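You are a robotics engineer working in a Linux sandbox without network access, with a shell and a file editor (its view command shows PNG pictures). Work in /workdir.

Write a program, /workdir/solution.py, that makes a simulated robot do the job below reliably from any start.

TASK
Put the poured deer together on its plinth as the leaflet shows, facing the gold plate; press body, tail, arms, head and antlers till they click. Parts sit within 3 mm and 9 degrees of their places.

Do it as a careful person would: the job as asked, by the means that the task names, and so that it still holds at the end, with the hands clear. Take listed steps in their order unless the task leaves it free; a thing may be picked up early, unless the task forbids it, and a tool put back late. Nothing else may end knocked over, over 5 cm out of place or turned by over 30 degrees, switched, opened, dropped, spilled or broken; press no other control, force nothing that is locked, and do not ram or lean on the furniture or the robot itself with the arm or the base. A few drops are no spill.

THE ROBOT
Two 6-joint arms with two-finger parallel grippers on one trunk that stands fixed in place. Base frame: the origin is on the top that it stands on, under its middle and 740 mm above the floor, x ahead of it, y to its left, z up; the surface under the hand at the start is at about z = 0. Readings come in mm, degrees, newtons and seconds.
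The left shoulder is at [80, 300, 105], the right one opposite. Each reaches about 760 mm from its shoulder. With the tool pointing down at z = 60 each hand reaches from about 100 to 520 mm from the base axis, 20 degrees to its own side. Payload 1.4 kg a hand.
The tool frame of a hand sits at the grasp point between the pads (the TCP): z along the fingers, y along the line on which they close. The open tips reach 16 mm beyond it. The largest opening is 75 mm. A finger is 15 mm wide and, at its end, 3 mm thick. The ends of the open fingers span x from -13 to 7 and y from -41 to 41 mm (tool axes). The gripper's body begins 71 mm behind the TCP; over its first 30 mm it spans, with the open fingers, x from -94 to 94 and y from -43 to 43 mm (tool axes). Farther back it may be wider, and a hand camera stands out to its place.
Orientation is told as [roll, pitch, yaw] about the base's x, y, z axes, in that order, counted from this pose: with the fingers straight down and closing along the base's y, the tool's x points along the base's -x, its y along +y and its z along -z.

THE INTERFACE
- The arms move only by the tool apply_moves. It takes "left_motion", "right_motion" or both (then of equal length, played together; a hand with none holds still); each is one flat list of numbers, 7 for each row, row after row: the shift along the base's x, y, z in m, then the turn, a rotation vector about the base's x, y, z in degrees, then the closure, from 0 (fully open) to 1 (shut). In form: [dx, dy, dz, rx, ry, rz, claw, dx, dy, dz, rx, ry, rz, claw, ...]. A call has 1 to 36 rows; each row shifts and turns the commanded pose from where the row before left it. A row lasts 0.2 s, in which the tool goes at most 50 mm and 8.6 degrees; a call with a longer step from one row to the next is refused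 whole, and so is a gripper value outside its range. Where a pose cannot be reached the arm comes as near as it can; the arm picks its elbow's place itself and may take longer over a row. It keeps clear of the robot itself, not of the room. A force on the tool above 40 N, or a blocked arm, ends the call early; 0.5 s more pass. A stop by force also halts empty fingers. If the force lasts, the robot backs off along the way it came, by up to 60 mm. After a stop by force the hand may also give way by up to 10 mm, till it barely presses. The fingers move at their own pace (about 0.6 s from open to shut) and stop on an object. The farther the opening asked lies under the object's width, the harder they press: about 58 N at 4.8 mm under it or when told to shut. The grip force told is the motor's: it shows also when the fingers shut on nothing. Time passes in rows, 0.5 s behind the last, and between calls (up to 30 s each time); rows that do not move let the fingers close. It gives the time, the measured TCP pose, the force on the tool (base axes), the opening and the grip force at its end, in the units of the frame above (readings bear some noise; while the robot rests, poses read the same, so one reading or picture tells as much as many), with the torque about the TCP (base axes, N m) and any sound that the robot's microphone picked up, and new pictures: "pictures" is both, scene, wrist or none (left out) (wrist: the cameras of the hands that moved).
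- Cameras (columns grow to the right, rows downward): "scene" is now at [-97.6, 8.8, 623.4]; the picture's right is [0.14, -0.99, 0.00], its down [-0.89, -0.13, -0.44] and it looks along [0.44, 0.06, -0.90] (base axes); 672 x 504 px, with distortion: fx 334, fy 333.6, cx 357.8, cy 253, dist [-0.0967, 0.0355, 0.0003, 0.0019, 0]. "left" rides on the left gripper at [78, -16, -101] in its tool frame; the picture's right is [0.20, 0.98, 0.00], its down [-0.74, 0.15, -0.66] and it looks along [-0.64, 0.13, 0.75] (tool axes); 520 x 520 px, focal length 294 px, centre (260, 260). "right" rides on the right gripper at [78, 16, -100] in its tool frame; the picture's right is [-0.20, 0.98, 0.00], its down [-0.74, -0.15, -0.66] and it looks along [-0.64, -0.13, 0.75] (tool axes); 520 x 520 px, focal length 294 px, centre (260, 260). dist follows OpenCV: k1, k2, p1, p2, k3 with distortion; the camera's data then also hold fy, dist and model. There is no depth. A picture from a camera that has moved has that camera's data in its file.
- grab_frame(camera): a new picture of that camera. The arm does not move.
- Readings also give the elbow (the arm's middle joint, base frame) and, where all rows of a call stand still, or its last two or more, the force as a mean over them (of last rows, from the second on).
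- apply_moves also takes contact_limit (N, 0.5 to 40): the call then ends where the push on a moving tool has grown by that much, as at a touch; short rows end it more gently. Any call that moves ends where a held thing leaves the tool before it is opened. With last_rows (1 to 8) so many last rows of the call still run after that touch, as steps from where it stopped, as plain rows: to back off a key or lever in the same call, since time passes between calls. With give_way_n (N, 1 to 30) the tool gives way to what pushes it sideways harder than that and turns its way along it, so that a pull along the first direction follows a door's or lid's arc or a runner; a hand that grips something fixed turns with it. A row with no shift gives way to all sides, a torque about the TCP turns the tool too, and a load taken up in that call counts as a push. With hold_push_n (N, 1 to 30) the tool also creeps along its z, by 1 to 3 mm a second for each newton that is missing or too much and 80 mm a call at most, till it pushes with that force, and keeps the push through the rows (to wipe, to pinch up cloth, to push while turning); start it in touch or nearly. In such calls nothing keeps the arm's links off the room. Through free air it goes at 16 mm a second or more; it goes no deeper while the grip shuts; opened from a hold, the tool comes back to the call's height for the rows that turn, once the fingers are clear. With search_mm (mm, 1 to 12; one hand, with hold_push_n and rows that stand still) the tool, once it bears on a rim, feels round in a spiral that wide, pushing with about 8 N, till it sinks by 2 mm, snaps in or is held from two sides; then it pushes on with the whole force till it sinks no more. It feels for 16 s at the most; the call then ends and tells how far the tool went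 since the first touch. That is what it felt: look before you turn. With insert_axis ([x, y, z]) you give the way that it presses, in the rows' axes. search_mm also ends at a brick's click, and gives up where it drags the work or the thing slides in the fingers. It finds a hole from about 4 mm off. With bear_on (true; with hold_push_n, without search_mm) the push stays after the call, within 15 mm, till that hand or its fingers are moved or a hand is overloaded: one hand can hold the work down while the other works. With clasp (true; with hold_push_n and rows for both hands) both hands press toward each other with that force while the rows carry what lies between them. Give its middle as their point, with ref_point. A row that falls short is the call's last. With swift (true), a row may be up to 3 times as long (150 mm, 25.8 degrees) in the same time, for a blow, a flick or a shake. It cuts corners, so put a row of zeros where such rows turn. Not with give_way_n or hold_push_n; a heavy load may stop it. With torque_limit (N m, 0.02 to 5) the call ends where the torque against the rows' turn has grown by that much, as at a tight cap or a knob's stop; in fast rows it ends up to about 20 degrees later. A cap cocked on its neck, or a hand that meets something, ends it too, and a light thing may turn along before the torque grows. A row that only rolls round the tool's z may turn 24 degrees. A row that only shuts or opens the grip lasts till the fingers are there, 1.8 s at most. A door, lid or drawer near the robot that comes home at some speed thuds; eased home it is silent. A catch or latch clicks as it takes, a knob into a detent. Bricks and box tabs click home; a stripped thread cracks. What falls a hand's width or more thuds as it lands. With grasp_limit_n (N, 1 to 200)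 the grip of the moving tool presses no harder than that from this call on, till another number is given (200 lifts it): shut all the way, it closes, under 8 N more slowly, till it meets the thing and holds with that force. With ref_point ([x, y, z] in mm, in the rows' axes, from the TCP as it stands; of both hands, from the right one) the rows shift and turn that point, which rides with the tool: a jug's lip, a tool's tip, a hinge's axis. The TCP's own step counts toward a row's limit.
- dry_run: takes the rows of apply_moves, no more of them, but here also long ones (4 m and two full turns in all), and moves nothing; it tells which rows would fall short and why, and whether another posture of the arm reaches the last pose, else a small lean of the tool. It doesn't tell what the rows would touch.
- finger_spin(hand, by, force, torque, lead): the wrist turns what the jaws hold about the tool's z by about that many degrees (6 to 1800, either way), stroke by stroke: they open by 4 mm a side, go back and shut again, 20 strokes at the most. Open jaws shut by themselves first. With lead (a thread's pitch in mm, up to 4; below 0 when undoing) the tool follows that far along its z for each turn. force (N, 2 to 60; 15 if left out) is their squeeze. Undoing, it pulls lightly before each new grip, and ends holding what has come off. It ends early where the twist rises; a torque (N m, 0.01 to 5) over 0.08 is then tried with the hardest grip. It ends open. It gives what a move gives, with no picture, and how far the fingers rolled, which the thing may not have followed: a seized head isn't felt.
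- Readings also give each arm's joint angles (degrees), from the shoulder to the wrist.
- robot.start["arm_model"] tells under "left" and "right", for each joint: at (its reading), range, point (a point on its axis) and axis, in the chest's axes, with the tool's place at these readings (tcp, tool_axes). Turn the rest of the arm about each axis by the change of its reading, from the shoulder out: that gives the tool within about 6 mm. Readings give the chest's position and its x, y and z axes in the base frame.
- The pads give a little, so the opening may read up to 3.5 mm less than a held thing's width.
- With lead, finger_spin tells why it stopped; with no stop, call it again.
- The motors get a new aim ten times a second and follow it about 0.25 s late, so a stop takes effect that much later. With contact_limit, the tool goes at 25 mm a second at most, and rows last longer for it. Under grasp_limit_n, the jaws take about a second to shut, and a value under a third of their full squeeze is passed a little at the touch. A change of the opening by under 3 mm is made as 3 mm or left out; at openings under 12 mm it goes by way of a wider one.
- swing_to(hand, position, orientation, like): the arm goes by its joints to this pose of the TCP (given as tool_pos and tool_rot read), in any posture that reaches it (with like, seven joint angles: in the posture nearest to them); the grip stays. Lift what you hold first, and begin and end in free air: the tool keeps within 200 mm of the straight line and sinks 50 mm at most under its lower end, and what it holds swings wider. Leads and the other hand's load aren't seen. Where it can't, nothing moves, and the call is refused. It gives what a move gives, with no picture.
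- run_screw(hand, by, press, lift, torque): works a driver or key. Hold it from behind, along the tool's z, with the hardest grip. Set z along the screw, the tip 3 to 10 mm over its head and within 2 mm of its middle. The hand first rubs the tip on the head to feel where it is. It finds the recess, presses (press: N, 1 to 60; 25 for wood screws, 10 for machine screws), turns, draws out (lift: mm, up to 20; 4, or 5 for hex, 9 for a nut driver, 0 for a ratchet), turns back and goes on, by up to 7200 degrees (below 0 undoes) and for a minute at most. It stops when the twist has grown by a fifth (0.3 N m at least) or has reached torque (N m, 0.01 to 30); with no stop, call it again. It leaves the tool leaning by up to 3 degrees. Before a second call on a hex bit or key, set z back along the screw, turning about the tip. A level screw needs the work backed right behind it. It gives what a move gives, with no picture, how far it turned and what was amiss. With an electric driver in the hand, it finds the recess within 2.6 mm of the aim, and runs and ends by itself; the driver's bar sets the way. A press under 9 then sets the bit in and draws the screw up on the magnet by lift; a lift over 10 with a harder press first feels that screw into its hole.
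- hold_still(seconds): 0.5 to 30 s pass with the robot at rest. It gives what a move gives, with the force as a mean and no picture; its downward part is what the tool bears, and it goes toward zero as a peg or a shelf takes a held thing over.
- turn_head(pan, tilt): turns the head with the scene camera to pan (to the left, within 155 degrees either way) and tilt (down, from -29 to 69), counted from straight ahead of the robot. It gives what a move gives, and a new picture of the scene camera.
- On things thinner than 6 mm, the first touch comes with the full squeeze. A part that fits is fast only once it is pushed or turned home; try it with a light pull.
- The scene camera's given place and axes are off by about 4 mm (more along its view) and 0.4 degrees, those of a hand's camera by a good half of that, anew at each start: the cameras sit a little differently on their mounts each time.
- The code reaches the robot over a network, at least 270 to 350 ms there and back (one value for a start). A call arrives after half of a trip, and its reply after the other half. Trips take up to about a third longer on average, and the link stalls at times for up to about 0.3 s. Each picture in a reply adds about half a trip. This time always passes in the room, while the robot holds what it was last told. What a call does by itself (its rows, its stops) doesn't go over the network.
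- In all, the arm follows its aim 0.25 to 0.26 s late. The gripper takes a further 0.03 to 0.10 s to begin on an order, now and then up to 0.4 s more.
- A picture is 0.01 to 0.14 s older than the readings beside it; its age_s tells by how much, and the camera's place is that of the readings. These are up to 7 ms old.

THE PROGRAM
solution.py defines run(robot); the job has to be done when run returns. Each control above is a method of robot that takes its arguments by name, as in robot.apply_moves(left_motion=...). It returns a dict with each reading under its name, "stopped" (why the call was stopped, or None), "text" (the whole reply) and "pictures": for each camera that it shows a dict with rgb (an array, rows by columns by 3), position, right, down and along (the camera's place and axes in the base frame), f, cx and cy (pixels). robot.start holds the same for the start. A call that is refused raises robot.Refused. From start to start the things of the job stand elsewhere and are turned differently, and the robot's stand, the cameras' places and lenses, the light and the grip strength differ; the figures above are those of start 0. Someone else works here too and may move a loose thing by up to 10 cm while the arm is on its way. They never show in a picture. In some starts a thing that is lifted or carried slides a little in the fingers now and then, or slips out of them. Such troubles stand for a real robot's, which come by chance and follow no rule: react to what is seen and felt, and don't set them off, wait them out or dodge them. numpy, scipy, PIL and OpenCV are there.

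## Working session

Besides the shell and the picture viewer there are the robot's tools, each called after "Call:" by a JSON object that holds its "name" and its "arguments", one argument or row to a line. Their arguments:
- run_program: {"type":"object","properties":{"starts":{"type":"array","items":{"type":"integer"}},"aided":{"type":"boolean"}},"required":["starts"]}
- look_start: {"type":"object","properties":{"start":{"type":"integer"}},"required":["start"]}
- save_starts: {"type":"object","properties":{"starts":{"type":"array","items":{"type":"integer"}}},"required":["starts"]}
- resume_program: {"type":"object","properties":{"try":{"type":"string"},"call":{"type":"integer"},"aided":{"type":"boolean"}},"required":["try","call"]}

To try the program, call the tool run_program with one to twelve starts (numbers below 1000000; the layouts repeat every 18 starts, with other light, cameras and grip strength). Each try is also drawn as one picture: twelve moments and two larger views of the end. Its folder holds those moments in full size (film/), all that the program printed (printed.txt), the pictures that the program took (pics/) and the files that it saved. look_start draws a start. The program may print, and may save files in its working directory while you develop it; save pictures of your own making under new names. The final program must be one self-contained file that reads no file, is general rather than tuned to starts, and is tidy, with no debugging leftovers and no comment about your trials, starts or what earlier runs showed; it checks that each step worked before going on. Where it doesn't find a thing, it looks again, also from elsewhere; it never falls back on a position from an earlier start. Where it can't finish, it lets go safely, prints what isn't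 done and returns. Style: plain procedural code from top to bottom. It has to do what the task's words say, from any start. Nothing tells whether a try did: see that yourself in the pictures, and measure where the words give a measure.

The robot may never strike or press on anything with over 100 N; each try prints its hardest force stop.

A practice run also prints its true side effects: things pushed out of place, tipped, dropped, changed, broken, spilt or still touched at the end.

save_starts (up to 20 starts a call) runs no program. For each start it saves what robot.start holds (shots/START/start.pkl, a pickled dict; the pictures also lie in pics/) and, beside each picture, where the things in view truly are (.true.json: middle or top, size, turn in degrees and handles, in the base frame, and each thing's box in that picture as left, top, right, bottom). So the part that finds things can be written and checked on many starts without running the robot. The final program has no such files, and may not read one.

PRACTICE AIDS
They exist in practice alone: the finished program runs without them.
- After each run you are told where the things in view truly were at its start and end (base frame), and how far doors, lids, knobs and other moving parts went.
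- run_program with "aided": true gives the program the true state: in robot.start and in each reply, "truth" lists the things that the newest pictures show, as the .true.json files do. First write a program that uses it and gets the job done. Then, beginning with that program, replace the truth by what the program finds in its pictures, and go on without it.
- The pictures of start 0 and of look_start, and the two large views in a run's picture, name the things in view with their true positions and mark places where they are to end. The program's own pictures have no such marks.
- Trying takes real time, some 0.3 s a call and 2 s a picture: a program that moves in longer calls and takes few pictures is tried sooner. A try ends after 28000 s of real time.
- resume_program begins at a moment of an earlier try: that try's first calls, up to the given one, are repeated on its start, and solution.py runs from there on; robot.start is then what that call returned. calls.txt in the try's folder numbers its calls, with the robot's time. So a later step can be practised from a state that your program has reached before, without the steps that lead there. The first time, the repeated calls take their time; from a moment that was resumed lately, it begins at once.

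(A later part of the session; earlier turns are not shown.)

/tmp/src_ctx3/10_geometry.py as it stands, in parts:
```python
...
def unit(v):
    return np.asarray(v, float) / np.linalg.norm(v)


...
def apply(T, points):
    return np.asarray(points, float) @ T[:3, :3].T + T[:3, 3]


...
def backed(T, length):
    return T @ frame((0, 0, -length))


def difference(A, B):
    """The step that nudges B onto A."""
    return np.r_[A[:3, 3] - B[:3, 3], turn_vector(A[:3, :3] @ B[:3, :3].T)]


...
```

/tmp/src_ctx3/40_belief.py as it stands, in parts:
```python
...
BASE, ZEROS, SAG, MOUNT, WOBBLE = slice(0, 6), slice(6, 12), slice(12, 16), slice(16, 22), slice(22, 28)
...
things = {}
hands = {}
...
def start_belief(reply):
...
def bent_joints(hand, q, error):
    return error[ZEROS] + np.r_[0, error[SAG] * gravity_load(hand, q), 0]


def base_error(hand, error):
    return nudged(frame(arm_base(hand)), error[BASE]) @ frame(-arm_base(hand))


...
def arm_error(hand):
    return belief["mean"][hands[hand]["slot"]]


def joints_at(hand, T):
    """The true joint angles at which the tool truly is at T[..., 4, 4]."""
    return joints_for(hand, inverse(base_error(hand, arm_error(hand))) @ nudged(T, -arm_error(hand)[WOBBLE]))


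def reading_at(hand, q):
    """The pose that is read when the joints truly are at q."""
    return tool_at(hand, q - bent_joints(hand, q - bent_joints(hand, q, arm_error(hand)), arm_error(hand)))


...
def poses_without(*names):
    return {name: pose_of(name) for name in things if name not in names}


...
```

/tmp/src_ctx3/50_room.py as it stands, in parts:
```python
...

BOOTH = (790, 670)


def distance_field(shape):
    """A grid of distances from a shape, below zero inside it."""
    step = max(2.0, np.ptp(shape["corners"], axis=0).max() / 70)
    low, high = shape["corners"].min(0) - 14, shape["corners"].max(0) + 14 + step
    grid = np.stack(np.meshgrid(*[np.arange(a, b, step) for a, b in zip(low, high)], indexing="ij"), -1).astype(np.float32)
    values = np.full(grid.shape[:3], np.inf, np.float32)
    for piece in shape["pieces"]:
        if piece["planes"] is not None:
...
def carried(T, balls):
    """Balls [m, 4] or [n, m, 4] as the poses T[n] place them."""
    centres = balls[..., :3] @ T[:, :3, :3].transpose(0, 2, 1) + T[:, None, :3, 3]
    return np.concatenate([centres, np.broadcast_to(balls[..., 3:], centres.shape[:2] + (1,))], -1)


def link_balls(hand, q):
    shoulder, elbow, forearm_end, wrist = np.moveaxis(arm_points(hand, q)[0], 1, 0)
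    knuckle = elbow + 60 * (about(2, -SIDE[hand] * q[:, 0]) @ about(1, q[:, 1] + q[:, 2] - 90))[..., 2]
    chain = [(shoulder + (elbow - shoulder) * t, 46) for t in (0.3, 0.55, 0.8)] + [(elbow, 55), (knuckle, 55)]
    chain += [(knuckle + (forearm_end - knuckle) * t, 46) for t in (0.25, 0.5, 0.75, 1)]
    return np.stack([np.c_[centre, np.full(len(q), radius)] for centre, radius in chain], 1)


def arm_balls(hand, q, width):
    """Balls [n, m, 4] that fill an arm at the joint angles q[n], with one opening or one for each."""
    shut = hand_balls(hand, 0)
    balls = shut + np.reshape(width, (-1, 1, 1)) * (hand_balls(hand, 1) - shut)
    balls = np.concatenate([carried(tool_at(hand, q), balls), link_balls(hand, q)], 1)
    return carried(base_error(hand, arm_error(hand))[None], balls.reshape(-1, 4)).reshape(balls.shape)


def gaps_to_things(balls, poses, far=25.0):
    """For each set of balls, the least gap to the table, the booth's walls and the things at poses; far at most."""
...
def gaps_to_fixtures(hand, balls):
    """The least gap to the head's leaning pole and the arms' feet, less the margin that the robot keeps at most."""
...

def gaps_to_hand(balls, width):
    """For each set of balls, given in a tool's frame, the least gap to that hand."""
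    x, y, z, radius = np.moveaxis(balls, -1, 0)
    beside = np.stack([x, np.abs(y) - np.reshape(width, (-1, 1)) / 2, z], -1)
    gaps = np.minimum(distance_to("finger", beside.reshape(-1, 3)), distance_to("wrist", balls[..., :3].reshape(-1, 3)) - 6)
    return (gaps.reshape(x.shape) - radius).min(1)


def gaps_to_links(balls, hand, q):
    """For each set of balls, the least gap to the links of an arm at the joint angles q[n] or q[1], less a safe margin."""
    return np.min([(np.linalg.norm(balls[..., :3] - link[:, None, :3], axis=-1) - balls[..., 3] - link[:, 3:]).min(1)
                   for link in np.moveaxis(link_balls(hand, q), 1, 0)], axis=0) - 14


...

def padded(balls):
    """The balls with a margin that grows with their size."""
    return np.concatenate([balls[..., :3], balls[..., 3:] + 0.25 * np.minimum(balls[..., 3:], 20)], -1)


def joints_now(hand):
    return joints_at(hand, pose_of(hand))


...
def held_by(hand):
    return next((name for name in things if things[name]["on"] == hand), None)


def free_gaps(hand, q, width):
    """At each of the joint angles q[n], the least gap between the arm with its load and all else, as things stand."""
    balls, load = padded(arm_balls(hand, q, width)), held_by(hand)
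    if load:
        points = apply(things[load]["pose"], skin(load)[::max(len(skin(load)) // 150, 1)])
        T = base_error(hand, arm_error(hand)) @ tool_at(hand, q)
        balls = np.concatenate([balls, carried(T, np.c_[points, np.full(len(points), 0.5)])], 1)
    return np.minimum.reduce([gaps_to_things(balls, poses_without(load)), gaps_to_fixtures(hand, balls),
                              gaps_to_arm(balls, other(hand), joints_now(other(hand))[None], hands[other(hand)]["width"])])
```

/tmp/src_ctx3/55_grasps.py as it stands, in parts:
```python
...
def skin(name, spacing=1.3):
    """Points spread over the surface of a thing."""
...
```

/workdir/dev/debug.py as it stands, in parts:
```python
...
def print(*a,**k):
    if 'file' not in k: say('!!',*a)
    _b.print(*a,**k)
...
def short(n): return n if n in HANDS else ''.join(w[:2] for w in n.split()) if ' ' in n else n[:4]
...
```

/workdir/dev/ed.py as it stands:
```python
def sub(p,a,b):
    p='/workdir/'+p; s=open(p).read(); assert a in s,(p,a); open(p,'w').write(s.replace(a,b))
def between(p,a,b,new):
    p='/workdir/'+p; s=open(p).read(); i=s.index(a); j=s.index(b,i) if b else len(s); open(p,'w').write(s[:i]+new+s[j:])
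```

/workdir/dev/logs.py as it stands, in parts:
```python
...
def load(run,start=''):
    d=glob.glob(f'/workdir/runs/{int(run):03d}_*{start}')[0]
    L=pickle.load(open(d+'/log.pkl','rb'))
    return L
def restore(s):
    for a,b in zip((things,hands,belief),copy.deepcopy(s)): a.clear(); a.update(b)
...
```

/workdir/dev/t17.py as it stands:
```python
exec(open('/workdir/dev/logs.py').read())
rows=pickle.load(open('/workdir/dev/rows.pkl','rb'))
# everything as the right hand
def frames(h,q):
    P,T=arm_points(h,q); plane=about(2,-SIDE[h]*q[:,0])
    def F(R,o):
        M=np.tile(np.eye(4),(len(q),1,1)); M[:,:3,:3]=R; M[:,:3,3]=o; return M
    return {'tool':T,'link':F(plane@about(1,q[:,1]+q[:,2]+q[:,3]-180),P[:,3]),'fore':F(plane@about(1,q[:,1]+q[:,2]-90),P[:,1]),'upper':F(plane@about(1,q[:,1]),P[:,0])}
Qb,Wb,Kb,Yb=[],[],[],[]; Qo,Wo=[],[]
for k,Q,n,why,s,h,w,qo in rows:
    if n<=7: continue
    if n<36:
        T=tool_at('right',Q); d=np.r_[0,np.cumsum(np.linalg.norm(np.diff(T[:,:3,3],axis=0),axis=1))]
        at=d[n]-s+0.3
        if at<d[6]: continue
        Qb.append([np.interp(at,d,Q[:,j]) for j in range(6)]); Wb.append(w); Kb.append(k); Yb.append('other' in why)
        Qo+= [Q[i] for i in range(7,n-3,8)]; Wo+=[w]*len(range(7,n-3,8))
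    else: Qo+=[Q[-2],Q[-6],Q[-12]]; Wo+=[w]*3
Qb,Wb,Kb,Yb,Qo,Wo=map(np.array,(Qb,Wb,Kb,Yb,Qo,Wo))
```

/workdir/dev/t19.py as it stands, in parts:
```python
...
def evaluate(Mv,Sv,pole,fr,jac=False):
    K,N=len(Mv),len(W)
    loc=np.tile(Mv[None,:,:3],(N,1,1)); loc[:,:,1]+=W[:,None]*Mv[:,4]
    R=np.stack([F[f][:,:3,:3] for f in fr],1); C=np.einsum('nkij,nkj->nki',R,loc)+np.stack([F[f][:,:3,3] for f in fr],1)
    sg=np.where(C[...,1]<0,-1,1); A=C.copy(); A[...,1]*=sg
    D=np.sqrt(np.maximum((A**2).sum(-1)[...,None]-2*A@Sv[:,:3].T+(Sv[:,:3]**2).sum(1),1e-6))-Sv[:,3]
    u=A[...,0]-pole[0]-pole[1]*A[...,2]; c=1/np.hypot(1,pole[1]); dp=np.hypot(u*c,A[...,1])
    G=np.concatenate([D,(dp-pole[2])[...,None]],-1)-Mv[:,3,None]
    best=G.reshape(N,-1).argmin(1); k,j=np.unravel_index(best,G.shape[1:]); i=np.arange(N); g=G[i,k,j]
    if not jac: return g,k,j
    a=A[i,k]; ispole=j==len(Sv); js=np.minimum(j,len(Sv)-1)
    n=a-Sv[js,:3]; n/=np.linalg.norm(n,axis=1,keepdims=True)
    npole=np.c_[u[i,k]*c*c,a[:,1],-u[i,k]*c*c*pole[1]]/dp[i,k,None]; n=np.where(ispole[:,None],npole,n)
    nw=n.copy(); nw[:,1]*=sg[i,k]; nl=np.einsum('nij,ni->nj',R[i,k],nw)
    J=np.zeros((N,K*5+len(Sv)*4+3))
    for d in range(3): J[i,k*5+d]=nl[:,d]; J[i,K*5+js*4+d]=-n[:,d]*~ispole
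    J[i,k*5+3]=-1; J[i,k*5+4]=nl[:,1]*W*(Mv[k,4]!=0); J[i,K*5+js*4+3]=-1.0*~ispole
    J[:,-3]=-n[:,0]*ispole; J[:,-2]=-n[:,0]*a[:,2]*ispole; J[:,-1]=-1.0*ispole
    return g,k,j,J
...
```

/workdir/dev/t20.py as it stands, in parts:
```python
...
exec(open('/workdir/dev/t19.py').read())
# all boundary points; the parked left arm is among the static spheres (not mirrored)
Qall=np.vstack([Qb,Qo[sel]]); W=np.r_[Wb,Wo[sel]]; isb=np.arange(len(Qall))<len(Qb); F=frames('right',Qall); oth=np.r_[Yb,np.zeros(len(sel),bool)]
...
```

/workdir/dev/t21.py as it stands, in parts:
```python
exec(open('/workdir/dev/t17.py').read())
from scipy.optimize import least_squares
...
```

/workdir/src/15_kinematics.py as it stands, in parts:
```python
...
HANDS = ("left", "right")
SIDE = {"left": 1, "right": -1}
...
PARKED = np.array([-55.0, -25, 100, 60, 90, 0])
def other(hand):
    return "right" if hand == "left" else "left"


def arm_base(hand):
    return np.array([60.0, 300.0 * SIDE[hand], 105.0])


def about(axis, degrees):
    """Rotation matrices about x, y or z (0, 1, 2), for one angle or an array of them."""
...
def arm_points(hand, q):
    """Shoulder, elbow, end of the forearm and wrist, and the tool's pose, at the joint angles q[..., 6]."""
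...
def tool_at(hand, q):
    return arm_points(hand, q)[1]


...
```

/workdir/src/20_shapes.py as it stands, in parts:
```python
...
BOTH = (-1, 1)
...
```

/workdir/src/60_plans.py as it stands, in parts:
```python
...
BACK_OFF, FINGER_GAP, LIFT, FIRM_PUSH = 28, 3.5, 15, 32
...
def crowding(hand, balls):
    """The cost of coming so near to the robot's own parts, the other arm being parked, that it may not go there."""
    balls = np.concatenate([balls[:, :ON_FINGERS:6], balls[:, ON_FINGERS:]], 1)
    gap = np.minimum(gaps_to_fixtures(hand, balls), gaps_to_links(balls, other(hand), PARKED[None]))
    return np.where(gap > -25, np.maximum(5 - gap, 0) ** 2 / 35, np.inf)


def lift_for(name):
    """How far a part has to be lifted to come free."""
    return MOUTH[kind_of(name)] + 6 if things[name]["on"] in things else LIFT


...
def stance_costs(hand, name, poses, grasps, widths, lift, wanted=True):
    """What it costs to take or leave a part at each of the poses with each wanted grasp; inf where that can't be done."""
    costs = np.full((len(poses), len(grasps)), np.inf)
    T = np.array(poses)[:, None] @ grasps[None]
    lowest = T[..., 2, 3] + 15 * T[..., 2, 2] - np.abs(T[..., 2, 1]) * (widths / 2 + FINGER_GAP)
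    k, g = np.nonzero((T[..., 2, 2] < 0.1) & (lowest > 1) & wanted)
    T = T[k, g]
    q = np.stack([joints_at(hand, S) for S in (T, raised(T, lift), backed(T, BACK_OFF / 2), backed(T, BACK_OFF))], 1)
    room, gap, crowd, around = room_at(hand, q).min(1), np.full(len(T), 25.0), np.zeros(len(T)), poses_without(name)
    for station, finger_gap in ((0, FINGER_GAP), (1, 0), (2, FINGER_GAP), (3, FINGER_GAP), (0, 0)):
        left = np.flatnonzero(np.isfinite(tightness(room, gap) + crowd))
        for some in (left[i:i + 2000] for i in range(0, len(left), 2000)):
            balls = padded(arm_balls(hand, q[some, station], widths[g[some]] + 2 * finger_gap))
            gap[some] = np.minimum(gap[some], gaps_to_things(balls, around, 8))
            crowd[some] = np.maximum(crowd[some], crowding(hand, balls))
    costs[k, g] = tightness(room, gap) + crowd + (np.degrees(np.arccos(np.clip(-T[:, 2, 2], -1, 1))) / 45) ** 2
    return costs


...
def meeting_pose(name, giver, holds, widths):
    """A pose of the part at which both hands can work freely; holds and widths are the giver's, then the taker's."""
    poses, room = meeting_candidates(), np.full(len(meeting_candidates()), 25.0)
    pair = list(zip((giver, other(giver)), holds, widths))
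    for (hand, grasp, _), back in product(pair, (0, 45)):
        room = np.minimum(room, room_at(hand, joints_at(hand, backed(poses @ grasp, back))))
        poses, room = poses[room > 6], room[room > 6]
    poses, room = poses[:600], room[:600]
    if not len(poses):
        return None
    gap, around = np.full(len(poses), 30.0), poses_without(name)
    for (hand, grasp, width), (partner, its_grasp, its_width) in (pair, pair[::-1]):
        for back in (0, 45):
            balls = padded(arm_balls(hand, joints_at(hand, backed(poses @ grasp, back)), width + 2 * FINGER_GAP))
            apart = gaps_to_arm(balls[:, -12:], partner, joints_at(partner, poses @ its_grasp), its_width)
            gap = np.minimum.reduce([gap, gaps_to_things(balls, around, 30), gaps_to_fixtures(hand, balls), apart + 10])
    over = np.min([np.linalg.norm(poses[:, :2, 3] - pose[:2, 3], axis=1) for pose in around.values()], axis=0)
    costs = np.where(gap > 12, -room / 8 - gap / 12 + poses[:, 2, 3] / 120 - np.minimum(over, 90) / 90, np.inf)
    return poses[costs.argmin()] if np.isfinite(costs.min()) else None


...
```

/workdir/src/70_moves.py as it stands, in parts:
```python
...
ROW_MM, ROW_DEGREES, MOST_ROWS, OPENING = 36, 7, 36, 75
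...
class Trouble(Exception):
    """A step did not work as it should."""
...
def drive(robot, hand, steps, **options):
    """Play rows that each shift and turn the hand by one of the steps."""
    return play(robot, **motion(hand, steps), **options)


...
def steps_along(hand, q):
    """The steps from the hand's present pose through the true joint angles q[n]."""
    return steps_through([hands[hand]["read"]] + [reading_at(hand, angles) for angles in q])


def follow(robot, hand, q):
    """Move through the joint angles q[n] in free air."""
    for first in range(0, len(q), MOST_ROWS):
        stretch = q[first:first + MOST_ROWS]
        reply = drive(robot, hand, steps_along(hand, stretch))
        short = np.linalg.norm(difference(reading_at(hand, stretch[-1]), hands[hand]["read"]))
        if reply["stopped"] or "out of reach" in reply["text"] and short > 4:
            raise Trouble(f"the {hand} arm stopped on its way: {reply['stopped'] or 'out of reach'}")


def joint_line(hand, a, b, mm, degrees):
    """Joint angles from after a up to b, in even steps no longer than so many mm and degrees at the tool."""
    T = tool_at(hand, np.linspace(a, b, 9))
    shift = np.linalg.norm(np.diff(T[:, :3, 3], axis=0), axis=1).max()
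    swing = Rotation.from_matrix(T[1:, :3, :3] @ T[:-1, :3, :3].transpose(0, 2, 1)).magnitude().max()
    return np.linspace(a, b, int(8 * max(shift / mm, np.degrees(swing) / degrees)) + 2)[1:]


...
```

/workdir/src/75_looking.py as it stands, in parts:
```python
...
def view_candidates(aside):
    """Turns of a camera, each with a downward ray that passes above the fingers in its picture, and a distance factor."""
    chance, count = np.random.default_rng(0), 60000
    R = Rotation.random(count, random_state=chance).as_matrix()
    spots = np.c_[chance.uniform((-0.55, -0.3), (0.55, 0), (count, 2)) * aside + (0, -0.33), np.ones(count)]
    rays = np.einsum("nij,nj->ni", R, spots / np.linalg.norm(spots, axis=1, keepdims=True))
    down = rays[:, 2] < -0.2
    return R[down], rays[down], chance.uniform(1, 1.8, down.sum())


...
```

```bash
cd /workdir; cat > dev/t22.py <<'E'
exec(open('/workdir/dev/t17.py').read())
rng=np.random.default_rng(int(sys.argv[1])); sel=rng.choice(len(Qo),6000,replace=False)
Qall=np.vstack([Qb,Qo[sel]]); W=np.r_[Wb,Wo[sel]]; isb=np.arange(len(Qall))<len(Qb); F=frames('right',Qall); oth=np.r_[Yb,np.zeros(len(sel),bool)]
U=frames('left',PARKED[None])['upper'][0]; N=len(W); I=np.arange(N)
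# kinds: f finger pair, t tool single, l link single
M=[('f',3,2,13,1),('f',-8,2,11,1),('f',-16,3,-20,14),('f',-40,6,-50,20),('f',-82,12,-60,10),('f',0,15,-53,8),('t',92,18,-109,8),('t',78,15,-107,10),('t',32,8,-106,8),
   ('t',-80,35,-60,10),('t',-80,-35,-60,10),('t',-56,0,-85,34),('t',-44,0,-172,26),('l',0,0,61,41),('l',65,0,3,30)]
S=[('p',22,20,36,30),('p',5,0,80,33),('b',55,98,45,23),('b',84,90,45,22),('b',80,55,44,30),('b',60,0,60,50),('u',0,0,0,55),('u',0,0,50,50),('u',0,0,120,42),('u',0,0,200,45),('u',10,0,284,70)]
mk=[m[0] for m in M]; sk=[s[0] for s in S]; Mv=np.array([m[1:] for m in M],float); Sv=np.array([s[1:] for s in S],float); pole=np.array([31,-0.34,23.7])
def evaluate(Mv,Sv,pole,mk,sk,jac=False):
    idx=[(i,s) for i,k in enumerate(mk) for s in ((1,-1) if k=='f' else (1,))]; ii,ss=map(np.array,zip(*idx)); isf=np.array([mk[i]=='f' for i in ii])
    loc=np.tile(Mv[None,ii,:3],(N,1,1)); loc[:,:,1]=(loc[:,:,1]+W[:,None]/2*isf)*ss
    fr=['link' if mk[i]=='l' else 'tool' for i in ii]
    C=np.stack([np.einsum('nij,nj->ni',F[f][:,:3,:3],loc[:,a])+F[f][:,:3,3] for a,f in enumerate(fr)],1)
    A={'p':C*1,'b':C*1,'u':(C-U[:3,3])@U[:3,:3]}; A['p'][...,1]=np.abs(C[...,1]); A['b'][...,1]=np.abs(np.abs(C[...,1])-300)
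    G=[np.linalg.norm(A[k]-s[:3],axis=-1)-s[3]+1000*((isb&(oth!=(k=='u')))[:,None]) for k,s in zip(sk,Sv)]
    u=C[...,0]-pole[0]-pole[1]*C[...,2]; dp=np.hypot(u,C[...,1]); G=np.stack(G+[dp-pole[2]+1000*oth[:,None]],-1)-Mv[ii,3,None]
    k,j=np.unravel_index(G.reshape(N,-1).argmin(1),G.shape[1:]); g=G[I,k,j]
    if not jac: return g,ii[k],j
    c=C[I,k]; ispole=j==len(Sv); js=np.minimum(j,len(Sv)-1); kind=np.array(sk)[js]
    a=np.where((kind=='p')[:,None],A['p'][I,k],np.where((kind=='b')[:,None],A['b'][I,k],A['u'][I,k])); n=a-Sv[js,:3]; n/=np.linalg.norm(n,axis=1,keepdims=True)
    nw=n.copy(); nw[:,1]*=np.sign(c[:,1])*np.where(kind=='b',np.sign(np.abs(c[:,1])-300),1); nw=np.where((kind=='u')[:,None],n@U[:3,:3].T,nw)
    nw=np.where(ispole[:,None],np.c_[u[I,k],c[:,1],-u[I,k]*pole[1]]/dp[I,k,None],nw)
    isl=np.array([f=='link' for f in fr])[k]; R=np.where(isl[:,None,None],F['link'][:,:3,:3],F['tool'][:,:3,:3]); nl=np.einsum('nij,ni->nj',R,nw); nl[:,1]*=ss[k]*~isl
    K=len(Mv); J=np.zeros((N,K*4+len(Sv)*4+3)); n[:,1]*=kind!='u'
    for d in range(3): J[I,ii[k]*4+d]=nl[:,d]; J[I,K*4+js*4+d]=-n[:,d]*~ispole
    J[I,ii[k]*4+3]=-1; J[I,K*4+js*4+3]=-1.0*~ispole; J[:,-3]=-nw[:,0]*ispole; J[:,-2]=-nw[:,0]*c[:,2]*ispole; J[:,-1]=-1.0*ispole
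    return g,ii[k],j,J
def fit(Mv,Sv,pole,mk,sk,its):
    for it in range(its):
        g,k,j,J=evaluate(Mv,Sv,pole,mk,sk,True); w=(isb|(g<0))/np.sqrt(1+(g/4)**2)
        H=J.T@(J*w[:,None]); lam=np.full(len(H),1.0); lam[-2]=1e3
        d=-np.linalg.solve(H+np.diag(lam),J.T@(w*g))
        Mv=Mv+d[:Mv.size].reshape(Mv.shape); Sv=Sv+d[Mv.size:-3].reshape(Sv.shape); pole=pole+d[-3:]; Mv[:,3]=np.maximum(Mv[:,3],0)
    return Mv,Sv,pole
def report(Mv,Sv,pole,mk,sk):
    g,k,j=evaluate(Mv,Sv,pole,mk,sk); print('boundary',np.percentile(g[isb],[0,1,5,25,50,75,95,99,100]).round(1),'ok<-2',(g[~isb]<-2).sum())
    for a,(f,m) in enumerate(zip(mk,Mv)): s=isb&(k==a); print(f,m.round().tolist(),s.sum(),g[s].std().round(1) if s.any() else '')
    for a,(f,m) in enumerate(zip(sk+['P'],[*Sv.round(),pole.round(2)])): s=isb&(j==a); print(f,m.tolist(),s.sum(),g[s].std().round(1) if s.any() else '')
def loss(*a):
    g=evaluate(*a)[0]; return (np.sqrt(1+(g/4)**2)-1)[isb|(g<0)].sum()
Mv,Sv,pole=fit(Mv,Sv,pole,mk,sk,30); best=loss(Mv,Sv,pole,mk,sk); t0=time.time(); print(best)
while time.time()-t0<float(sys.argv[2]):
    g,k,j=evaluate(Mv,Sv,pole,mk,sk); M2,S2,m2,s2=Mv.copy(),Sv.copy(),list(mk),list(sk)
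    X,kk,who,m=(M2,m2,k,isb) if rng.uniform()<0.5 else (S2,s2,j,isb&(j<len(Sv)))
    cnt=np.bincount(who[m],minlength=len(X)); a=rng.choice(len(X),p=unit(1/(cnt+5.)**.5)**2); b=rng.choice(who[m],p=g[m]**2/(g[m]**2).sum())
    if a==b: continue
    d=rng.normal(0,9,3)*(1,kk[b] not in 'lu',1); X[a]=X[b]; X[a,:3]+=d; X[b,:3]-=d/2; X[[a,b],3]-=2; kk[a]=kk[b]
    M2,S2,p2=fit(M2,S2,pole,m2,s2,8); l=loss(M2,S2,p2,m2,s2)
    if l<best: best,Mv,Sv,pole,mk,sk=l,M2,S2,p2,m2,s2
Mv,Sv,pole=fit(Mv,Sv,pole,mk,sk,20); print(best); report(Mv,Sv,pole,mk,sk)
E
export OMP_NUM_THREADS=1 OPENBLAS_NUM_THREADS=1; python dev/t22.py 0 0 > /tmp/f0.txt; python dev/t22.py 1 300 > /tmp/f1.txt & python dev/t22.py 2 300 > /tmp/f2.txt; wait; paste /tmp/f0.txt /tmp/f1.txt /tmp/f2.txt | column -t -s $'\t' | cut -c1-260
```

```text
bash: column: command not found
```

```bash
cd /workdir; cat /tmp/f0.txt; paste /tmp/f1.txt /tmp/f2.txt | sed 's/\.0//g' | expand -t 60
```

```text
1136.7443423197738
1136.7443423197738
boundary [-23.   -8.8  -5.2  -1.8   0.    1.8   4.6   7.3  20.6] ok<-2 49
f [4.0, 2.0, 14.0, 1.0] 746 2.8
f [-8.0, 2.0, 14.0, 1.0] 380 2.5
f [-11.0, -3.0, -20.0, 18.0] 418 3.2
f [-43.0, 7.0, -47.0, 18.0] 175 2.7
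f [-84.0, 14.0, -59.0, 11.0] 631 2.6
f [-3.0, 11.0, -53.0, 14.0] 221 2.9
t [93.0, 31.0, -110.0, 0.0] 325 3.4
t [83.0, 15.0, -107.0, 13.0] 668 3.9
t [28.0, 7.0, -105.0, 12.0] 26 4.9
t [-72.0, 24.0, -70.0, 22.0] 97 2.2
t [-81.0, -37.0, -61.0, 10.0] 15 1.4
t [-57.0, -1.0, -87.0, 39.0] 99 4.0
t [-44.0, 0.0, -174.0, 29.0] 273 2.3
l [3.0, 0.0, 61.0, 47.0] 266 2.1
l [72.0, 0.0, 1.0, 29.0] 535 4.3
p [16.0, 11.0, 32.0, 38.0] 737 3.5
p [4.0, 5.0, 80.0, 31.0] 720 2.4
b [61.0, 98.0, 44.0, 22.0] 408 3.5
b [81.0, 90.0, 45.0, 21.0] 812 2.7
b [87.0, 70.0, 43.0, 23.0] 373 2.8
b [51.0, -9.0, 75.0, 63.0] 10 6.1
u [-13.0, 0.0, -6.0, 60.0] 377 3.9
u [-2.0, 0.0, 45.0, 45.0] 89 2.3
u [1.0, 0.0, 118.0, 42.0] 143 4.1
u [-4.0, 0.0, 206.0, 48.0] 93 4.6
u [24.0, 0.0, 283.0, 75.0] 79 6.4
P [32.3, -0.33, 21.21] 1034 2.8
1139.8610722324552                                          1130469563787444
1029.7578159798554                                          1028.9307573373014
boundary [-24.1  -8.3  -4.6  -1.7   0.1   1.8   4.2   7.1  42.7] ok<-2 31                                               boundary [-24.4  -8.3  -4.5  -1.7   0.    1.7   4.2   7.5  42.6] ok<-2 38
f [5, 2, 16, 0] 689 2.6                                     f [5, 2, 15, 1] 712 2.7
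f [-7, 1, 14, 1] 389 2.3                                    f [-7, 1, 14, 2] 392 2.3
l [52, 0, -5, 26] 106 2.4                                   f [-2, 1, -18, 11] 231 3
f [-42, 5, -48, 20] 176 2.8                                 f [-43, 7, -47, 19] 171 2.7
f [-83, 14, -60, 13] 698 3.1                                f [-83, 14, -60, 13] 695 3.1
f [-3, 9, -54, 16] 236 3.7                                  f [-4, 10, -55, 17] 224 3.6
f [-1, 0, -14, 9] 237 3                                     t [92, 30, -110, 1] 293 3
t [100, 13, -108, 0] 293 2.5                                t [101, 13, -108, 0] 306 2.6
t [79, 15, -107, 15] 423 4.3                                f [-23, 4, -7, 4] 212 2.4
t [-60, 5, -84, 37] 153 3.4                                 t [-60, 5, -84, 37] 153 3.4
t [92, 29, -111, 1] 289 3.1                                 l [49, 0, -3, 27] 105 2.3
f [-23, 4, -7, 3] 214 2.4                                   t [79, 15, -107, 15] 407 4.4
t [-43, 0, -173, 30] 268 3.1                                t [-43, 0, -173, 30] 267 3.1
l [4, 0, 62, 48] 267 2.2                                    l [4, 0, 63, 49] 266 2.1
l [77, 0, -1, 27] 437 4.3                                   l [77, 0, -1, 28] 441 4.3
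p [35, 12, 37, 20] 507 2.6                                  p [36, 11, 37, 19] 481 2.6
p [2, 3, 79, 32] 744 2.4                                    p [2, 4, 80, 32] 745 2.4
b [60, 97, 44, 22] 370 3.7                                  b [61, 98, 44, 21] 400 3.6
b [79, 91, 45, 20] 764 2.7                                  b [80, 91, 45, 19] 747 2.6
b [86, 71, 42, 24] 470 4.1                                  b [86, 70, 42, 23] 456 4.1
p [19, 32, 35, 22] 198 3.1                                  p [20, 30, 34, 22] 228 3.2
u [-13, 0, -7, 59] 375 3.9                                  u [-13, 0, -7, 59] 379 3.9
u [-1, 0, 45, 44] 97 2.5                                    u [-1, 0, 46, 44] 95 2.6
u [3, 0, 118, 41] 137 4.1                                   u [3, 0, 119, 41] 133 4
u [-2, 0, 211, 50] 115 4.9                                  u [-2, 0, 211, 50] 119 4.9
u [33, 0, 293, 78] 57 6                                     u [35, 0, 295, 79] 55 6
P [32.78, -0.34, 20.34] 1041 2.5                            P [33.17, -0.34, 19.55] 1037 2.5
```

```bash
cd /workdir; sed -n 1,30p src/40_belief.py; grep -n "gaps_to_fixtures\|gaps_to_links\|crowding\|link_balls\|\[:, -12:\]\|ON_FINGERS" src/*.py | cut -c1-190; cat > /tmp/a.py <<'E'
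exec(open('/workdir/dev/logs.py').read())
for st in (112,113,114,115):
    L=load(31,f'start{st}'); restore(L[-1]['after'])
    for h in HANDS:
        e=arm_error(h); print(st,h,'zeros',e[ZEROS].round(1),'sag',[bent_joints(h,np.array(q),e)[1:5].round(1)-e[ZEROS][1:5].round(1) for q in ([85.,30,81,48,104,73],[50.,0,130,50,90,0])],'base',e[BASE].round(1))
E
export OMP_NUM_THREADS=1 OPENBLAS_NUM_THREADS=1; python /tmp/a.py
```

```text
# ---------------------------------------------------------------- what the robot believes
# One Kalman filter holds the errors of both arms and the poses of all things. Each thing's
# pose is kept relative to what carries it: the table, the plinth, the rack or a hand.

BASE, ZEROS, SAG, MOUNT, WOBBLE = slice(0, 6), slice(6, 12), slice(12, 16), slice(16, 22), slice(22, 28)
ARM_DOUBT = np.r_[6, 6, 4, 0.8, 0.8, 0.8, 1, 1, 1, 2.5, 2.5, 2, 0.03, 0.06, 0.3, 0.5,
                  2.2, 2.2, 2.2, 0.3, 0.3, 0.3, 0.6, 0.6, 0.5, 0.12, 0.12, 0.12]
USUAL_SAG = (0.045, 0.05, 0.5, 0.9)
WIDE_SEARCH = 6

things = {}
hands = {}
belief = {}


def start_belief(reply):
    things.clear()
    slots = np.arange(2 * len(ARM_DOUBT) + 6 * len(SHAPES))
    belief["mean"], belief["cov"] = np.zeros(len(slots)), np.eye(len(slots))
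    for number, hand in enumerate(HANDS):
        slot = slots[number * len(ARM_DOUBT):][:len(ARM_DOUBT)]
        read = read_pose(reply, hand)
        mount = inverse(read) @ make_view(reply["pictures"][hand])["pose"]
        hands[hand] = {"slot": slot, "read": read, "looked": read, "mount": mount,
                       "width": reply[hand + "_grip_width"], "closure": 0.0}
        belief["mean"][slot[SAG]] = USUAL_SAG
        belief["cov"][slot, slot] = ARM_DOUBT ** 2
    belief["slots"] = dict(zip(SHAPES, slots[2 * len(ARM_DOUBT):].reshape(-1, 6)))
    belief["clicks"] = 0

src/20_shapes.py:161:ON_FINGERS = 2 * len(FINGER_BALLS)
src/50_room.py:37:def link_balls(hand, q):
src/50_room.py:49:    balls = np.concatenate([carried(tool_at(hand, q), balls), link_balls(hand, q)], 1)
src/50_room.py:67:def gaps_to_fixtures(hand, balls):
src/50_room.py:87:def gaps_to_links(balls, hand, q):
src/50_room.py:90:                   for link in np.moveaxis(link_balls(hand, q), 1, 0)], axis=0) - 14
src/50_room.py:96:    return np.minimum(gaps_to_hand(carried(np.linalg.inv(T), balls), width), gaps_to_links(balls, hand, q))
src/50_room.py:123:    return np.minimum.reduce([gaps_to_things(balls, poses_without(load)), gaps_to_fixtures(hand, balls),
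src/52_finding.py:29:        for *centre, radius in np.vstack([balls_now(hand)[ON_FINGERS:], (*arm_base(hand), 50)]):
src/60_plans.py:20:def crowding(hand, balls):
src/60_plans.py:22:    balls = np.concatenate([balls[:, :ON_FINGERS:6], balls[:, ON_FINGERS:]], 1)
src/60_plans.py:23:    gap = np.minimum(gaps_to_fixtures(hand, balls), gaps_to_links(balls, other(hand), PARKED[None]))
src/60_plans.py:52:            crowd[some] = np.maximum(crowd[some], crowding(hand, balls))
src/60_plans.py:61:    hindered = crowding(hand, padded(arm_balls(hand, bent, 20))) + np.maximum(3 - room_at(hand, bent), 0) / 2
src/60_plans.py:149:            apart = gaps_to_arm(balls[:, -12:], partner, joints_at(partner, poses @ its_grasp), its_width)
src/60_plans.py:150:            gap = np.minimum.reduce([gap, gaps_to_things(balls, around, 30), gaps_to_fixtures(hand, balls), apart + 10])
src/60_plans.py:301:    fit, fingers = np.flatnonzero(R[:, 2, 2] < -0.15), hand_balls("left", SHOVING_WIDTH + 2 * FINGER_GAP)[:ON_FINGERS]
src/60_plans.py:304:        gaps = (distance_to(name, balls[..., :3].reshape(-1, 3)).reshape(-1, ON_FINGERS) - balls[..., 3]).min(1)
src/75_looking.py:49:            for part, margin in ((balls[:, :ON_FINGERS], 26), (balls[:, ON_FINGERS:], 34)):
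112 left zeros [ 0.1  0.5  0.1 -0.1  0.2  1.4] sag [array([ 0.3,  0.1,  0.3, -0.2]), array([0.1, 0. , 0. , 0. ])] base [-3.9  0.2 -1.1 -0.2 -0.9 -0.1]
112 right zeros [-0.   0.5  0.2  2.   0.6 -1.2] sag [array([ 0.4,  0.2,  0.2, -0.2]), array([0.2, 0.1, 0. , 0. ])] base [ 3.6  0.4 -1.1 -0.2 -1.  -0. ]
113 left zeros [-0.1  0.2  0.4  0.3 -2.5  3.6] sag [array([ 0.5, -0.2,  0.2, -0.1]), array([ 0.3, -0.2,  0. ,  0. ])] base [ 2.9  3.7 -3.3  0.  -1.1 -0.1]
113 right zeros [-0.2 -0.2  0.4  4.2  2.1 -1.6] sag [array([ 0.4,  0.1,  0.1, -0.1]), array([0.2, 0.1, 0. , 0. ])] base [ 8.3  2.9 -3.8 -0.5 -0.6 -0.2]
114 left zeros [ 0.3  0.2  0.2  1.3  0.7 -1. ] sag [array([ 0.6,  0.2,  0.2, -0.1]), array([0.3, 0.2, 0. , 0. ])] base [ 3.7  1.9 -2.2 -0.2 -1.1 -0.4]
114 right zeros [-0.8  0.2 -0.4  4.3 -2.7  0.6] sag [array([ 0.3,  0.4,  0.3, -0.1]), array([0.1, 0.3, 0. , 0. ])] base [ 8.5 -1.  -5.4 -0.  -0.8 -0.5]
115 left zeros [-0.2  0.4  0.1  0.4 -1.9  0.3] sag [array([ 0.3, -0.1,  0. , -0.1]), array([ 0.1, -0.1,  0. ,  0. ])] base [ 0.2  2.3 -2.1  0.2 -1.   0.1]
115 right zeros [-0.   0.1  0.2  2.6  0.3 -1.2] sag [array([ 0.5,  0.2,  0.1, -0.1]), array([0.2, 0.1, 0. , 0. ])] base [ 7.2  0.5 -3.4  0.1 -1.  -0.2]
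```

```bash
cd /workdir; cp -r src /tmp/src_ctx4; python - <<'E'
exec(open('/workdir/dev/ed.py').read())
p='src/50_room.py'
sub(p,"BOOTH = (790, 670)\n","""BOOTH = (790, 670)
# Balls that fill the trunk's foot and the left arm's: x, y, z, radius.
FEET = np.array([(16, 11, 32, 38), (4, 5, 80, 31), (55, 300, 75, 58)] + [
    (x, 300 + side * y, 44, 22) for x, y in ((35, 92), (61, 98), (81, 89), (88, 70), (88, 45)) for side in BOTH])
# Balls by which the robot keeps its right hand clear of itself: the same, and the share of the opening that adds to y.
GUARDS = np.array([(93, 31, -110, 0, 0), (83, 15, -107, 13, 0), (28, 7, -105, 12, 0), (-57, 0, -87, 39, 0), (-44, 0, -174, 29, 0)] + [
    (x, side * y, z, radius, side * share) for side in BOTH for x, y, z, radius, share in (
        (4, 2, 14, 1, 0.5), (-8, 2, 14, 1, 0.5), (-11, -3, -20, 18, 0.5), (-43, 7, -47, 18, 0.5), (-84, 14, -59, 11, 0.5),
        (-3, 11, -53, 14, 0.5), (-72, 24, -70, 22, 0))])
""")
between(p,"def link_balls","def arm_balls",'''def link_balls(hand, q):
    shoulder, elbow, forearm_end, wrist = np.moveaxis(arm_points(hand, q)[0], 1, 0)
    plane = about(2, -SIDE[hand] * q[:, 0])
    knuckle = elbow + 60 * (plane @ about(1, q[:, 1] + q[:, 2] - 90))[..., 2]
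    motor = wrist + 70 * (plane @ about(1, q[:, 1:4].sum(1) - 180))[..., 0]
    chain = [(shoulder + (elbow - shoulder) * t, 46) for t in (0.3, 0.55, 0.8)] + [(elbow, 55), (knuckle, 55)]
    chain += [(knuckle + (forearm_end - knuckle) * t, 46) for t in (0.25, 0.5, 0.75, 1)] + [(motor, 30)]
    return np.stack([np.c_[centre, np.full(len(q), radius)] for centre, radius in chain], 1)


''')
between(p,"def gaps_to_fixtures","def gaps_to_hand",'''def gaps_between(balls, others):
    """For each set of balls, the least gap to the other balls [n, k, 4] or [1, k, 4]."""
    return np.min([(np.linalg.norm(balls[..., :3] - ball[:, None, :3], axis=-1) - balls[..., 3] - ball[:, 3:]).min(1)
                   for ball in np.moveaxis(others, 1, 0)], axis=0)


''')
between(p,"def gaps_to_links","def padded",'''def gaps_to_links(balls, hand, q):
    """For each set of balls, the least gap to an arm's links at the joint angles q[n] or q[1], less the robot's margin."""
    links = link_balls(hand, q)
    links[:, 4:, 3] += 14
    return np.minimum(gaps_between(balls, links), gaps_between(balls, np.array([[(*arm_base(hand), 62)]])))


def gaps_to_arm(balls, hand, q, width, links=True):
    """For each set of balls, the least gap to an arm, or to its hand alone, at the joint angles q[n] or q[1]."""
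    T = base_error(hand, arm_error(hand)) @ tool_at(hand, q)
    gaps = gaps_to_hand(carried(np.linalg.inv(T), balls), width)
    return np.minimum(gaps, gaps_to_links(balls, hand, q)) if links else gaps


def gaps_to_robot(hand, q, width, partner_at, load=np.zeros((0, 4))):
    """How far an arm and its load are from the trunk, the feet and the other arm's links, by the readings as the robot goes."""
    q = q - arm_error(hand)[ZEROS]
    guards = (GUARDS[:, :4] + np.reshape(width, (-1, 1, 1)) * GUARDS[:, 4:] * (0, 1, 0, 0)) * (1, -SIDE[hand], 1, 1)
    T = tool_at(hand, q)
    balls = np.concatenate([carried(T, guards), carried(T, load), link_balls(hand, q)[:, 3:]], 1)
    x, y, z, radius = np.moveaxis(balls, -1, 0)
    pole = np.hypot(x - 32 + z / 3, y) - 21
    plate = np.sqrt(sum(np.maximum(off, 0) ** 2 for off in (np.abs(x - 60) - 35, np.abs(np.abs(y) - 300) - 100, z - 20)))
    return np.minimum.reduce([(np.minimum(pole, plate) - radius).min(1), gaps_to_links(balls, other(hand), partner_at[None]),
                              gaps_between(np.stack([x, np.abs(y), z, radius], -1), FEET[None])])


''')
s=open(p).read(); s=s[:s.index("def free_gaps")]+'''def free_gaps(hand, q, width):
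    """At each of the joint angles q[n], the least gap between the arm with its load and all else, as things stand."""
    name, partner, load = held_by(hand), other(hand), np.zeros((0, 4))
    if name:
        points = apply(things[name]["pose"], skin(name)[::max(len(skin(name)) // 150, 1)])
        load = np.c_[points, np.full(len(points), 0.5)]
    T = base_error(hand, arm_error(hand)) @ tool_at(hand, q)
    balls = np.concatenate([padded(arm_balls(hand, q, width)), carried(T, load)], 1)
    return np.minimum.reduce([gaps_to_things(balls, poses_without(name)), gaps_to_robot(hand, q, width, joints_now(partner), load[::3]),
                              gaps_to_arm(balls, partner, joints_now(partner)[None], hands[partner]["width"], links=False)])
'''
open(p,'w').write(s)
p='src/60_plans.py'
between(p,"def crowding","def lift_for",'''def crowding(hand, q, width):
    """The cost of coming so near to the robot's own parts, the other arm being parked, that it may not go there."""
    gap = gaps_to_robot(hand, q, width, PARKED)
    return np.where(gap > -2, np.maximum(14 - gap, 0) ** 2 / 20, np.inf)


''')
sub(p,"""            balls = padded(arm_balls(hand, q[some, station], widths[g[some]] + 2 * finger_gap))
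            gap[some] = np.minimum(gap[some], gaps_to_things(balls, around, 8))
            crowd[some] = np.maximum(crowd[some], crowding(hand, balls))
""","""            stance = hand, q[some, station], widths[g[some]] + 2 * finger_gap
            gap[some] = np.minimum(gap[some], gaps_to_things(padded(arm_balls(*stance)), around, 8))
            crowd[some] = np.maximum(crowd[some], crowding(*stance))
""")
sub(p,"crowding(hand, padded(arm_balls(hand, bent, 20)))","crowding(hand, bent, 20)")
sub(p,"""            balls = padded(arm_balls(hand, joints_at(hand, backed(poses @ grasp, back)), width + 2 * FINGER_GAP))
            apart = gaps_to_arm(balls[:, -12:], partner, joints_at(partner, poses @ its_grasp), its_width)
            gap = np.minimum.reduce([gap, gaps_to_things(balls, around, 30), gaps_to_fixtures(hand, balls), apart + 10])
""","""            stance = hand, joints_at(hand, backed(poses @ grasp, back)), width + 2 * FINGER_GAP
            balls = padded(arm_balls(*stance))
            apart = gaps_to_arm(balls[:, -13:], partner, joints_at(partner, poses @ its_grasp), its_width)
            gap = np.minimum.reduce([gap, gaps_to_things(balls, around, 30), gaps_to_robot(*stance, PARKED) - 15, apart + 10])
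""")
E
cat dev/base.py | head -20; cat > dev/t23.py <<'E'
exec(open('/workdir/dev/t17.py').read())
start_belief(pickle.load(open('shots/1/start.pkl','rb')))
P=lambda x:np.percentile(x,[0,1,5,25,50,75,95,99,100]).round(1)
for h in HANDS:
    g=gaps_to_robot(h,Qb,Wb,PARKED); print(h,P(g),'other',P(g[Yb]),[P(g[~Yb&(Kb==k)]) for k in range(4)],sep='\n')
    g=gaps_to_robot(h,Qo,Wo,PARKED); print('ok',len(g),[(g<v).sum() for v in (-2,-6,-10,-20)])
E
export OMP_NUM_THREADS=1 OPENBLAS_NUM_THREADS=1; python dev/t23.py
```

```text
import pickle,sys,json,time,glob,os
for f in sorted(glob.glob('/workdir/src/*.py')): exec(compile(open(f).read(),f,'exec'))
exec(open('/workdir/dev/util.py').read())
np.set_printoptions(precision=2, suppress=True, linewidth=180)
left
[-29.  -12.6  -6.7  -2.5  -0.4   1.7   5.    9.   26.3]
other
[-29.  -20.5 -13.   -5.   -1.1   2.7   8.5  17.4  26.3]
[array([-15.9,  -8.9,  -5.7,  -2.3,  -0.4,   1.6,   4.5,   6.3,   8.5]), array([-16.6,  -8.8,  -5.5,  -1.9,  -0.2,   1.6,   4.3,   6.9,  10.9]), array([-12.1,  -9.4,  -6. ,  -3.2,  -1.4,   0.5,   3.8,   6.8,  16.8]), array([-17.5,  -9.3,  -5.3,  -2.2,  -0.2,   1.8,   4.6,   7. ,  11.9])]
ok 23862 [np.int64(414), np.int64(159), np.int64(55), np.int64(4)]
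right
[-29.  -12.6  -6.7  -2.5  -0.4   1.7   5.    9.   26.3]
other
[-29.  -20.5 -13.   -5.   -1.1   2.7   8.5  17.4  26.3]
[array([-15.9,  -8.9,  -5.7,  -2.3,  -0.4,   1.6,   4.5,   6.3,   8.5]), array([-16.6,  -8.8,  -5.5,  -1.9,  -0.2,   1.6,   4.3,   6.9,  10.9]), array([-12.1,  -9.4,  -6. ,  -3.2,  -1.4,   0.5,   3.8,   6.8,  16.8]), array([-17.5,  -9.3,  -5.3,  -2.2,  -0.2,   1.8,   4.6,   7. ,  11.9])]
ok 23862 [np.int64(414), np.int64(159), np.int64(55), np.int64(4)]
```

```bash
cd /workdir; python - <<'E'
exec(open('/workdir/dev/ed.py').read())
sub('src/50_room.py',"""    return np.minimum.reduce([gaps_to_things(balls, poses_without(name)), gaps_to_robot(hand, q, width, joints_now(partner), load[::3]),
                              gaps_to_arm(balls, partner, joints_now(partner)[None], hands[partner]["width"], links=False)])""",
"""    return np.minimum.reduce([gaps_to_things(balls, poses_without(name)),
                              0.6 * gaps_to_robot(hand, q, width, joints_now(partner), load[::3]),
                              gaps_to_arm(balls, partner, joints_now(partner)[None], hands[partner]["width"], links=False)])""")
between('src/70_moves.py',"def follow(","def joint_line",'''def rows_played(reply, count):
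    """How many of so many rows were played before one fell short."""
    short_row = re.search(r"out of reach\\D*(\\d+)", reply["text"])
    return int(short_row[1]) - 1 if short_row else count


def follow(robot, hand, q):
    """Move through the joint angles q[n] in free air. An arm that can't go on draws back a little the way it came."""
    way = [joints_now(hand), *q]
    for first in range(0, len(q), MOST_ROWS):
        stretch = q[first:first + MOST_ROWS]
        reply = drive(robot, hand, steps_along(hand, stretch))
        if reply["stopped"]:
            raise Trouble(f"the {hand} arm stopped on its way: {reply['stopped']}")
        played = rows_played(reply, len(stretch))
        if played < len(stretch) and np.linalg.norm(difference(reading_at(hand, stretch[-1]), hands[hand]["read"])) > 4:
            drive(robot, hand, steps_along(hand, way[first + played::-1][:4]))
            raise Trouble(f"the {hand} arm can't go on")


''')
sub('src/80_handling.py',"""    short_row = re.search(r"out of reach\\D*(\\d+)", reply["text"])
    state = states[int(short_row[1]) - 1] if short_row else after
""","""    state = states[rows_played(reply, rows)]
""")
E
grep -n "!!\|plan \|FALLEN\|clue\|grip" runs/031_start120/out.txt | cut -c1-240; export OMP_NUM_THREADS=1 OPENBLAS_NUM_THREADS=1; python - <<'E'
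import pickle,glob
for d in sorted(glob.glob('/workdir/runs/0[23]*')):
    try: M=pickle.load(open(d+'/moves.pkl','rb'))
    except Exception: continue
    for i,(c,k,kw,r) in enumerate(M):
        if k=='apply_moves' and r.get('stopped') and 'left the tool' in r['stopped']:
            h='left' if 'left hand' in r['stopped'] else 'right'; n=len(kw[h+'_motion'])//7
            print(d[-12:],c,h,r['stopped'][:18],'of',n,r[h+'_tool_pos'],r[h+'_tool_rot'],'w',M[i-1][3].get(h+'_grip_width'),r['time_s'])
E
```

```text
31:[47] plan first leg left to plinth 0.2 pad [-1.  1. 17.] tilt 0 0 6s
33:[50] !! first leg: the first leg is not where it should be
38:[63] plan first leg left to plinth 0.3 pad [ 0. -0. 23.] tilt 0 0 5s
42:[75] grip first leg [-0.1 -0.1 -0.3 -0.1  0.1  0.2] 29.7 28.9
44:[77] plan first leg left to plinth 0.0 pad [ 1.  1. 23.] tilt 0 0 6s
56:[96] plan second leg right to plinth 0.2 pad [ 0.  0. 23.] tilt 0 0 4s
60:[108] grip second leg [-0.2 -0.2 -0.9  0.   0.2 -0.3] 29.8 28.9
62:[110] plan second leg right to plinth 0.0 pad [-0.  0. 22.] tilt 0 0 4s
73:[127] plan body left to plinth 1.0 pad [-1. -1. 27.] tilt 0 0 0s
77:[141] grip body [ 0.   0.  -0.3 -0.   0.2  0.2] 50.8 49.3
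79:[143] plan body left to plinth 0.0 pad [-1. -1. 26.] tilt 0 0 0s
81:[144] !! body: the left arm stopped on its way: stopped in row 8 (left hand): the held thing left the tool; the commanded pose is now the measured one
82:[145] !! body: the body has slipped out of the left hand
85:[155] clue body [218.2  54.3  36.5] scene
92:[161] FALLEN body True [216.6  58.3  36.7] up [-0.0, 0.0, 1.0] tilt 0 low 0.1 None truth [([220.0, 54.0, 37.0], 0, -98.0)] 71s
93:[161] plan body right to plinth 0.8 pad [ 0. -0. 52.] tilt 15 14 0s
97:[171] grip body [ 0.2  0.2 -0.5  0.1  0.2 -0.1] 45.6 44.5
99:[173] plan body right to plinth 0.1 pad [ 1.  0. 50.] tilt 14 15 0s
101:[174] !! body: the right arm stopped on its way: stopped in row 11 (right hand): the held thing left the tool; the commanded pose is now the measured one
103:[175] !! body: the body has slipped out of the right hand
108:[188] clue body [154.2 -10.5  89.7] None
109:[192] FALLEN body False [154.2 -10.5  88. ] up [0.0, 0.0, 1.0] tilt 0 low 51.5 None truth [] 1s
110:[212] !! body: the body is nowhere to be seen
116:[226] clue body [154.1 -10.7  89.7] None
117:[230] FALLEN body False [154.1 -10.7  88. ] up [0.0, 0.0, 1.0] tilt 0 low 51.5 None truth [] 1s
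118:[250] !! body: the body is nowhere to be seen
124:[264] clue body [153.5 -10.6  89.7] None
125:[268] FALLEN body False [153.5 -10.6  88. ] up [0.0, 0.0, 1.0] tilt 0 low 51.5 None truth [] 1s
126:[288] !! body: the body is nowhere to be seen
127:[288] !! Stopping: the body could not be brought home.
128:[291] !! Not done: body, tail, orange arm, green arm, collar, head, gold antler, blue antler.
/026_start10 54 left stopped in row 12  of 12 [219.4, 42.4, 141.3] [-0.9, -1.5, 8.6] w 29.4 173.6
/026_start10 440 left stopped in row 13  of 17 [285.1, 81.4, 172.1] [0.2, -11.2, -15.3] w 50.4 1096.1
s/026_start7 416 right stopped in row 34  of 36 [275.6, 25.8, 67.0] [-2.8, -1.3, 148.9] w 30.6 1054.4
/028_start13 364 right stopped in row 19  of 19 [382.2, -59.4, 129.5] [-40.0, 41.3, 131.7] w 16.6 1087.8
/028_start13 677 left stopped in row 11  of 17 [415.3, 36.4, 120.4] [-33.8, -11.8, 34.0] w 18.0 2063.8
/028_start13 781 left stopped in row 4 ( of 4 [425.3, 200.2, 135.1] [6.0, 23.1, -129.2] w 15.5 2326.2
/028_start13 1179 right stopped in row 4 ( of 10 [438.3, -189.8, 49.9] [7.9, 20.9, -68.2] w 13.3 3375.3
/028_start16 807 right stopped in row 9 ( of 20 [357.1, -298.6, 224.0] [39.5, -17.0, -59.9] w 17.8 2080.3
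/028_start16 1019 left stopped in row 8 ( of 14 [455.9, 341.7, 79.6] [4.0, -9.9, 49.5] w 50.7 2580.0
s/028_start6 253 right stopped in row 6 ( of 12 [203.7, -26.4, 165.4] [7.6, -3.9, -19.4] w 17.1 1075.6
030_start105 725 left stopped in row 5 ( of 16 [227.0, 68.0, 258.2] [32.6, 2.0, -143.5] w 7.4 2080.5
030_start105 798 left stopped in row 12  of 12 [176.1, 27.8, 105.8] [-32.2, 50.8, 33.3] w 13.3 2349.4
031_start112 128 left stopped in row 25  of 25 [294.1, 66.4, 138.1] [0.0, -15.0, 31.7] w 44.2 387.2
031_start112 163 left stopped in row 4 ( of 4 [437.8, 317.2, 60.1] [16.7, -7.3, -61.8] w 62.2 501.3
031_start113 265 right stopped in row 8 ( of 16 [291.3, 55.3, 219.3] [-38.1, -21.8, 133.6] w 18.4 730.6
031_start114 454 left stopped in row 13  of 25 [334.9, -43.6, 183.5] [-0.7, -24.3, -42.9] w 12.9 1171.4
031_start120 144 left stopped in row 8 ( of 9 [165.6, 3.1, 146.1] [-1.3, -2.7, -127.5] w 49.3 450.4
031_start120 174 right stopped in row 11  of 11 [143.0, -2.7, 177.2] [3.2, -17.3, 49.8] w 44.5 567.9
```

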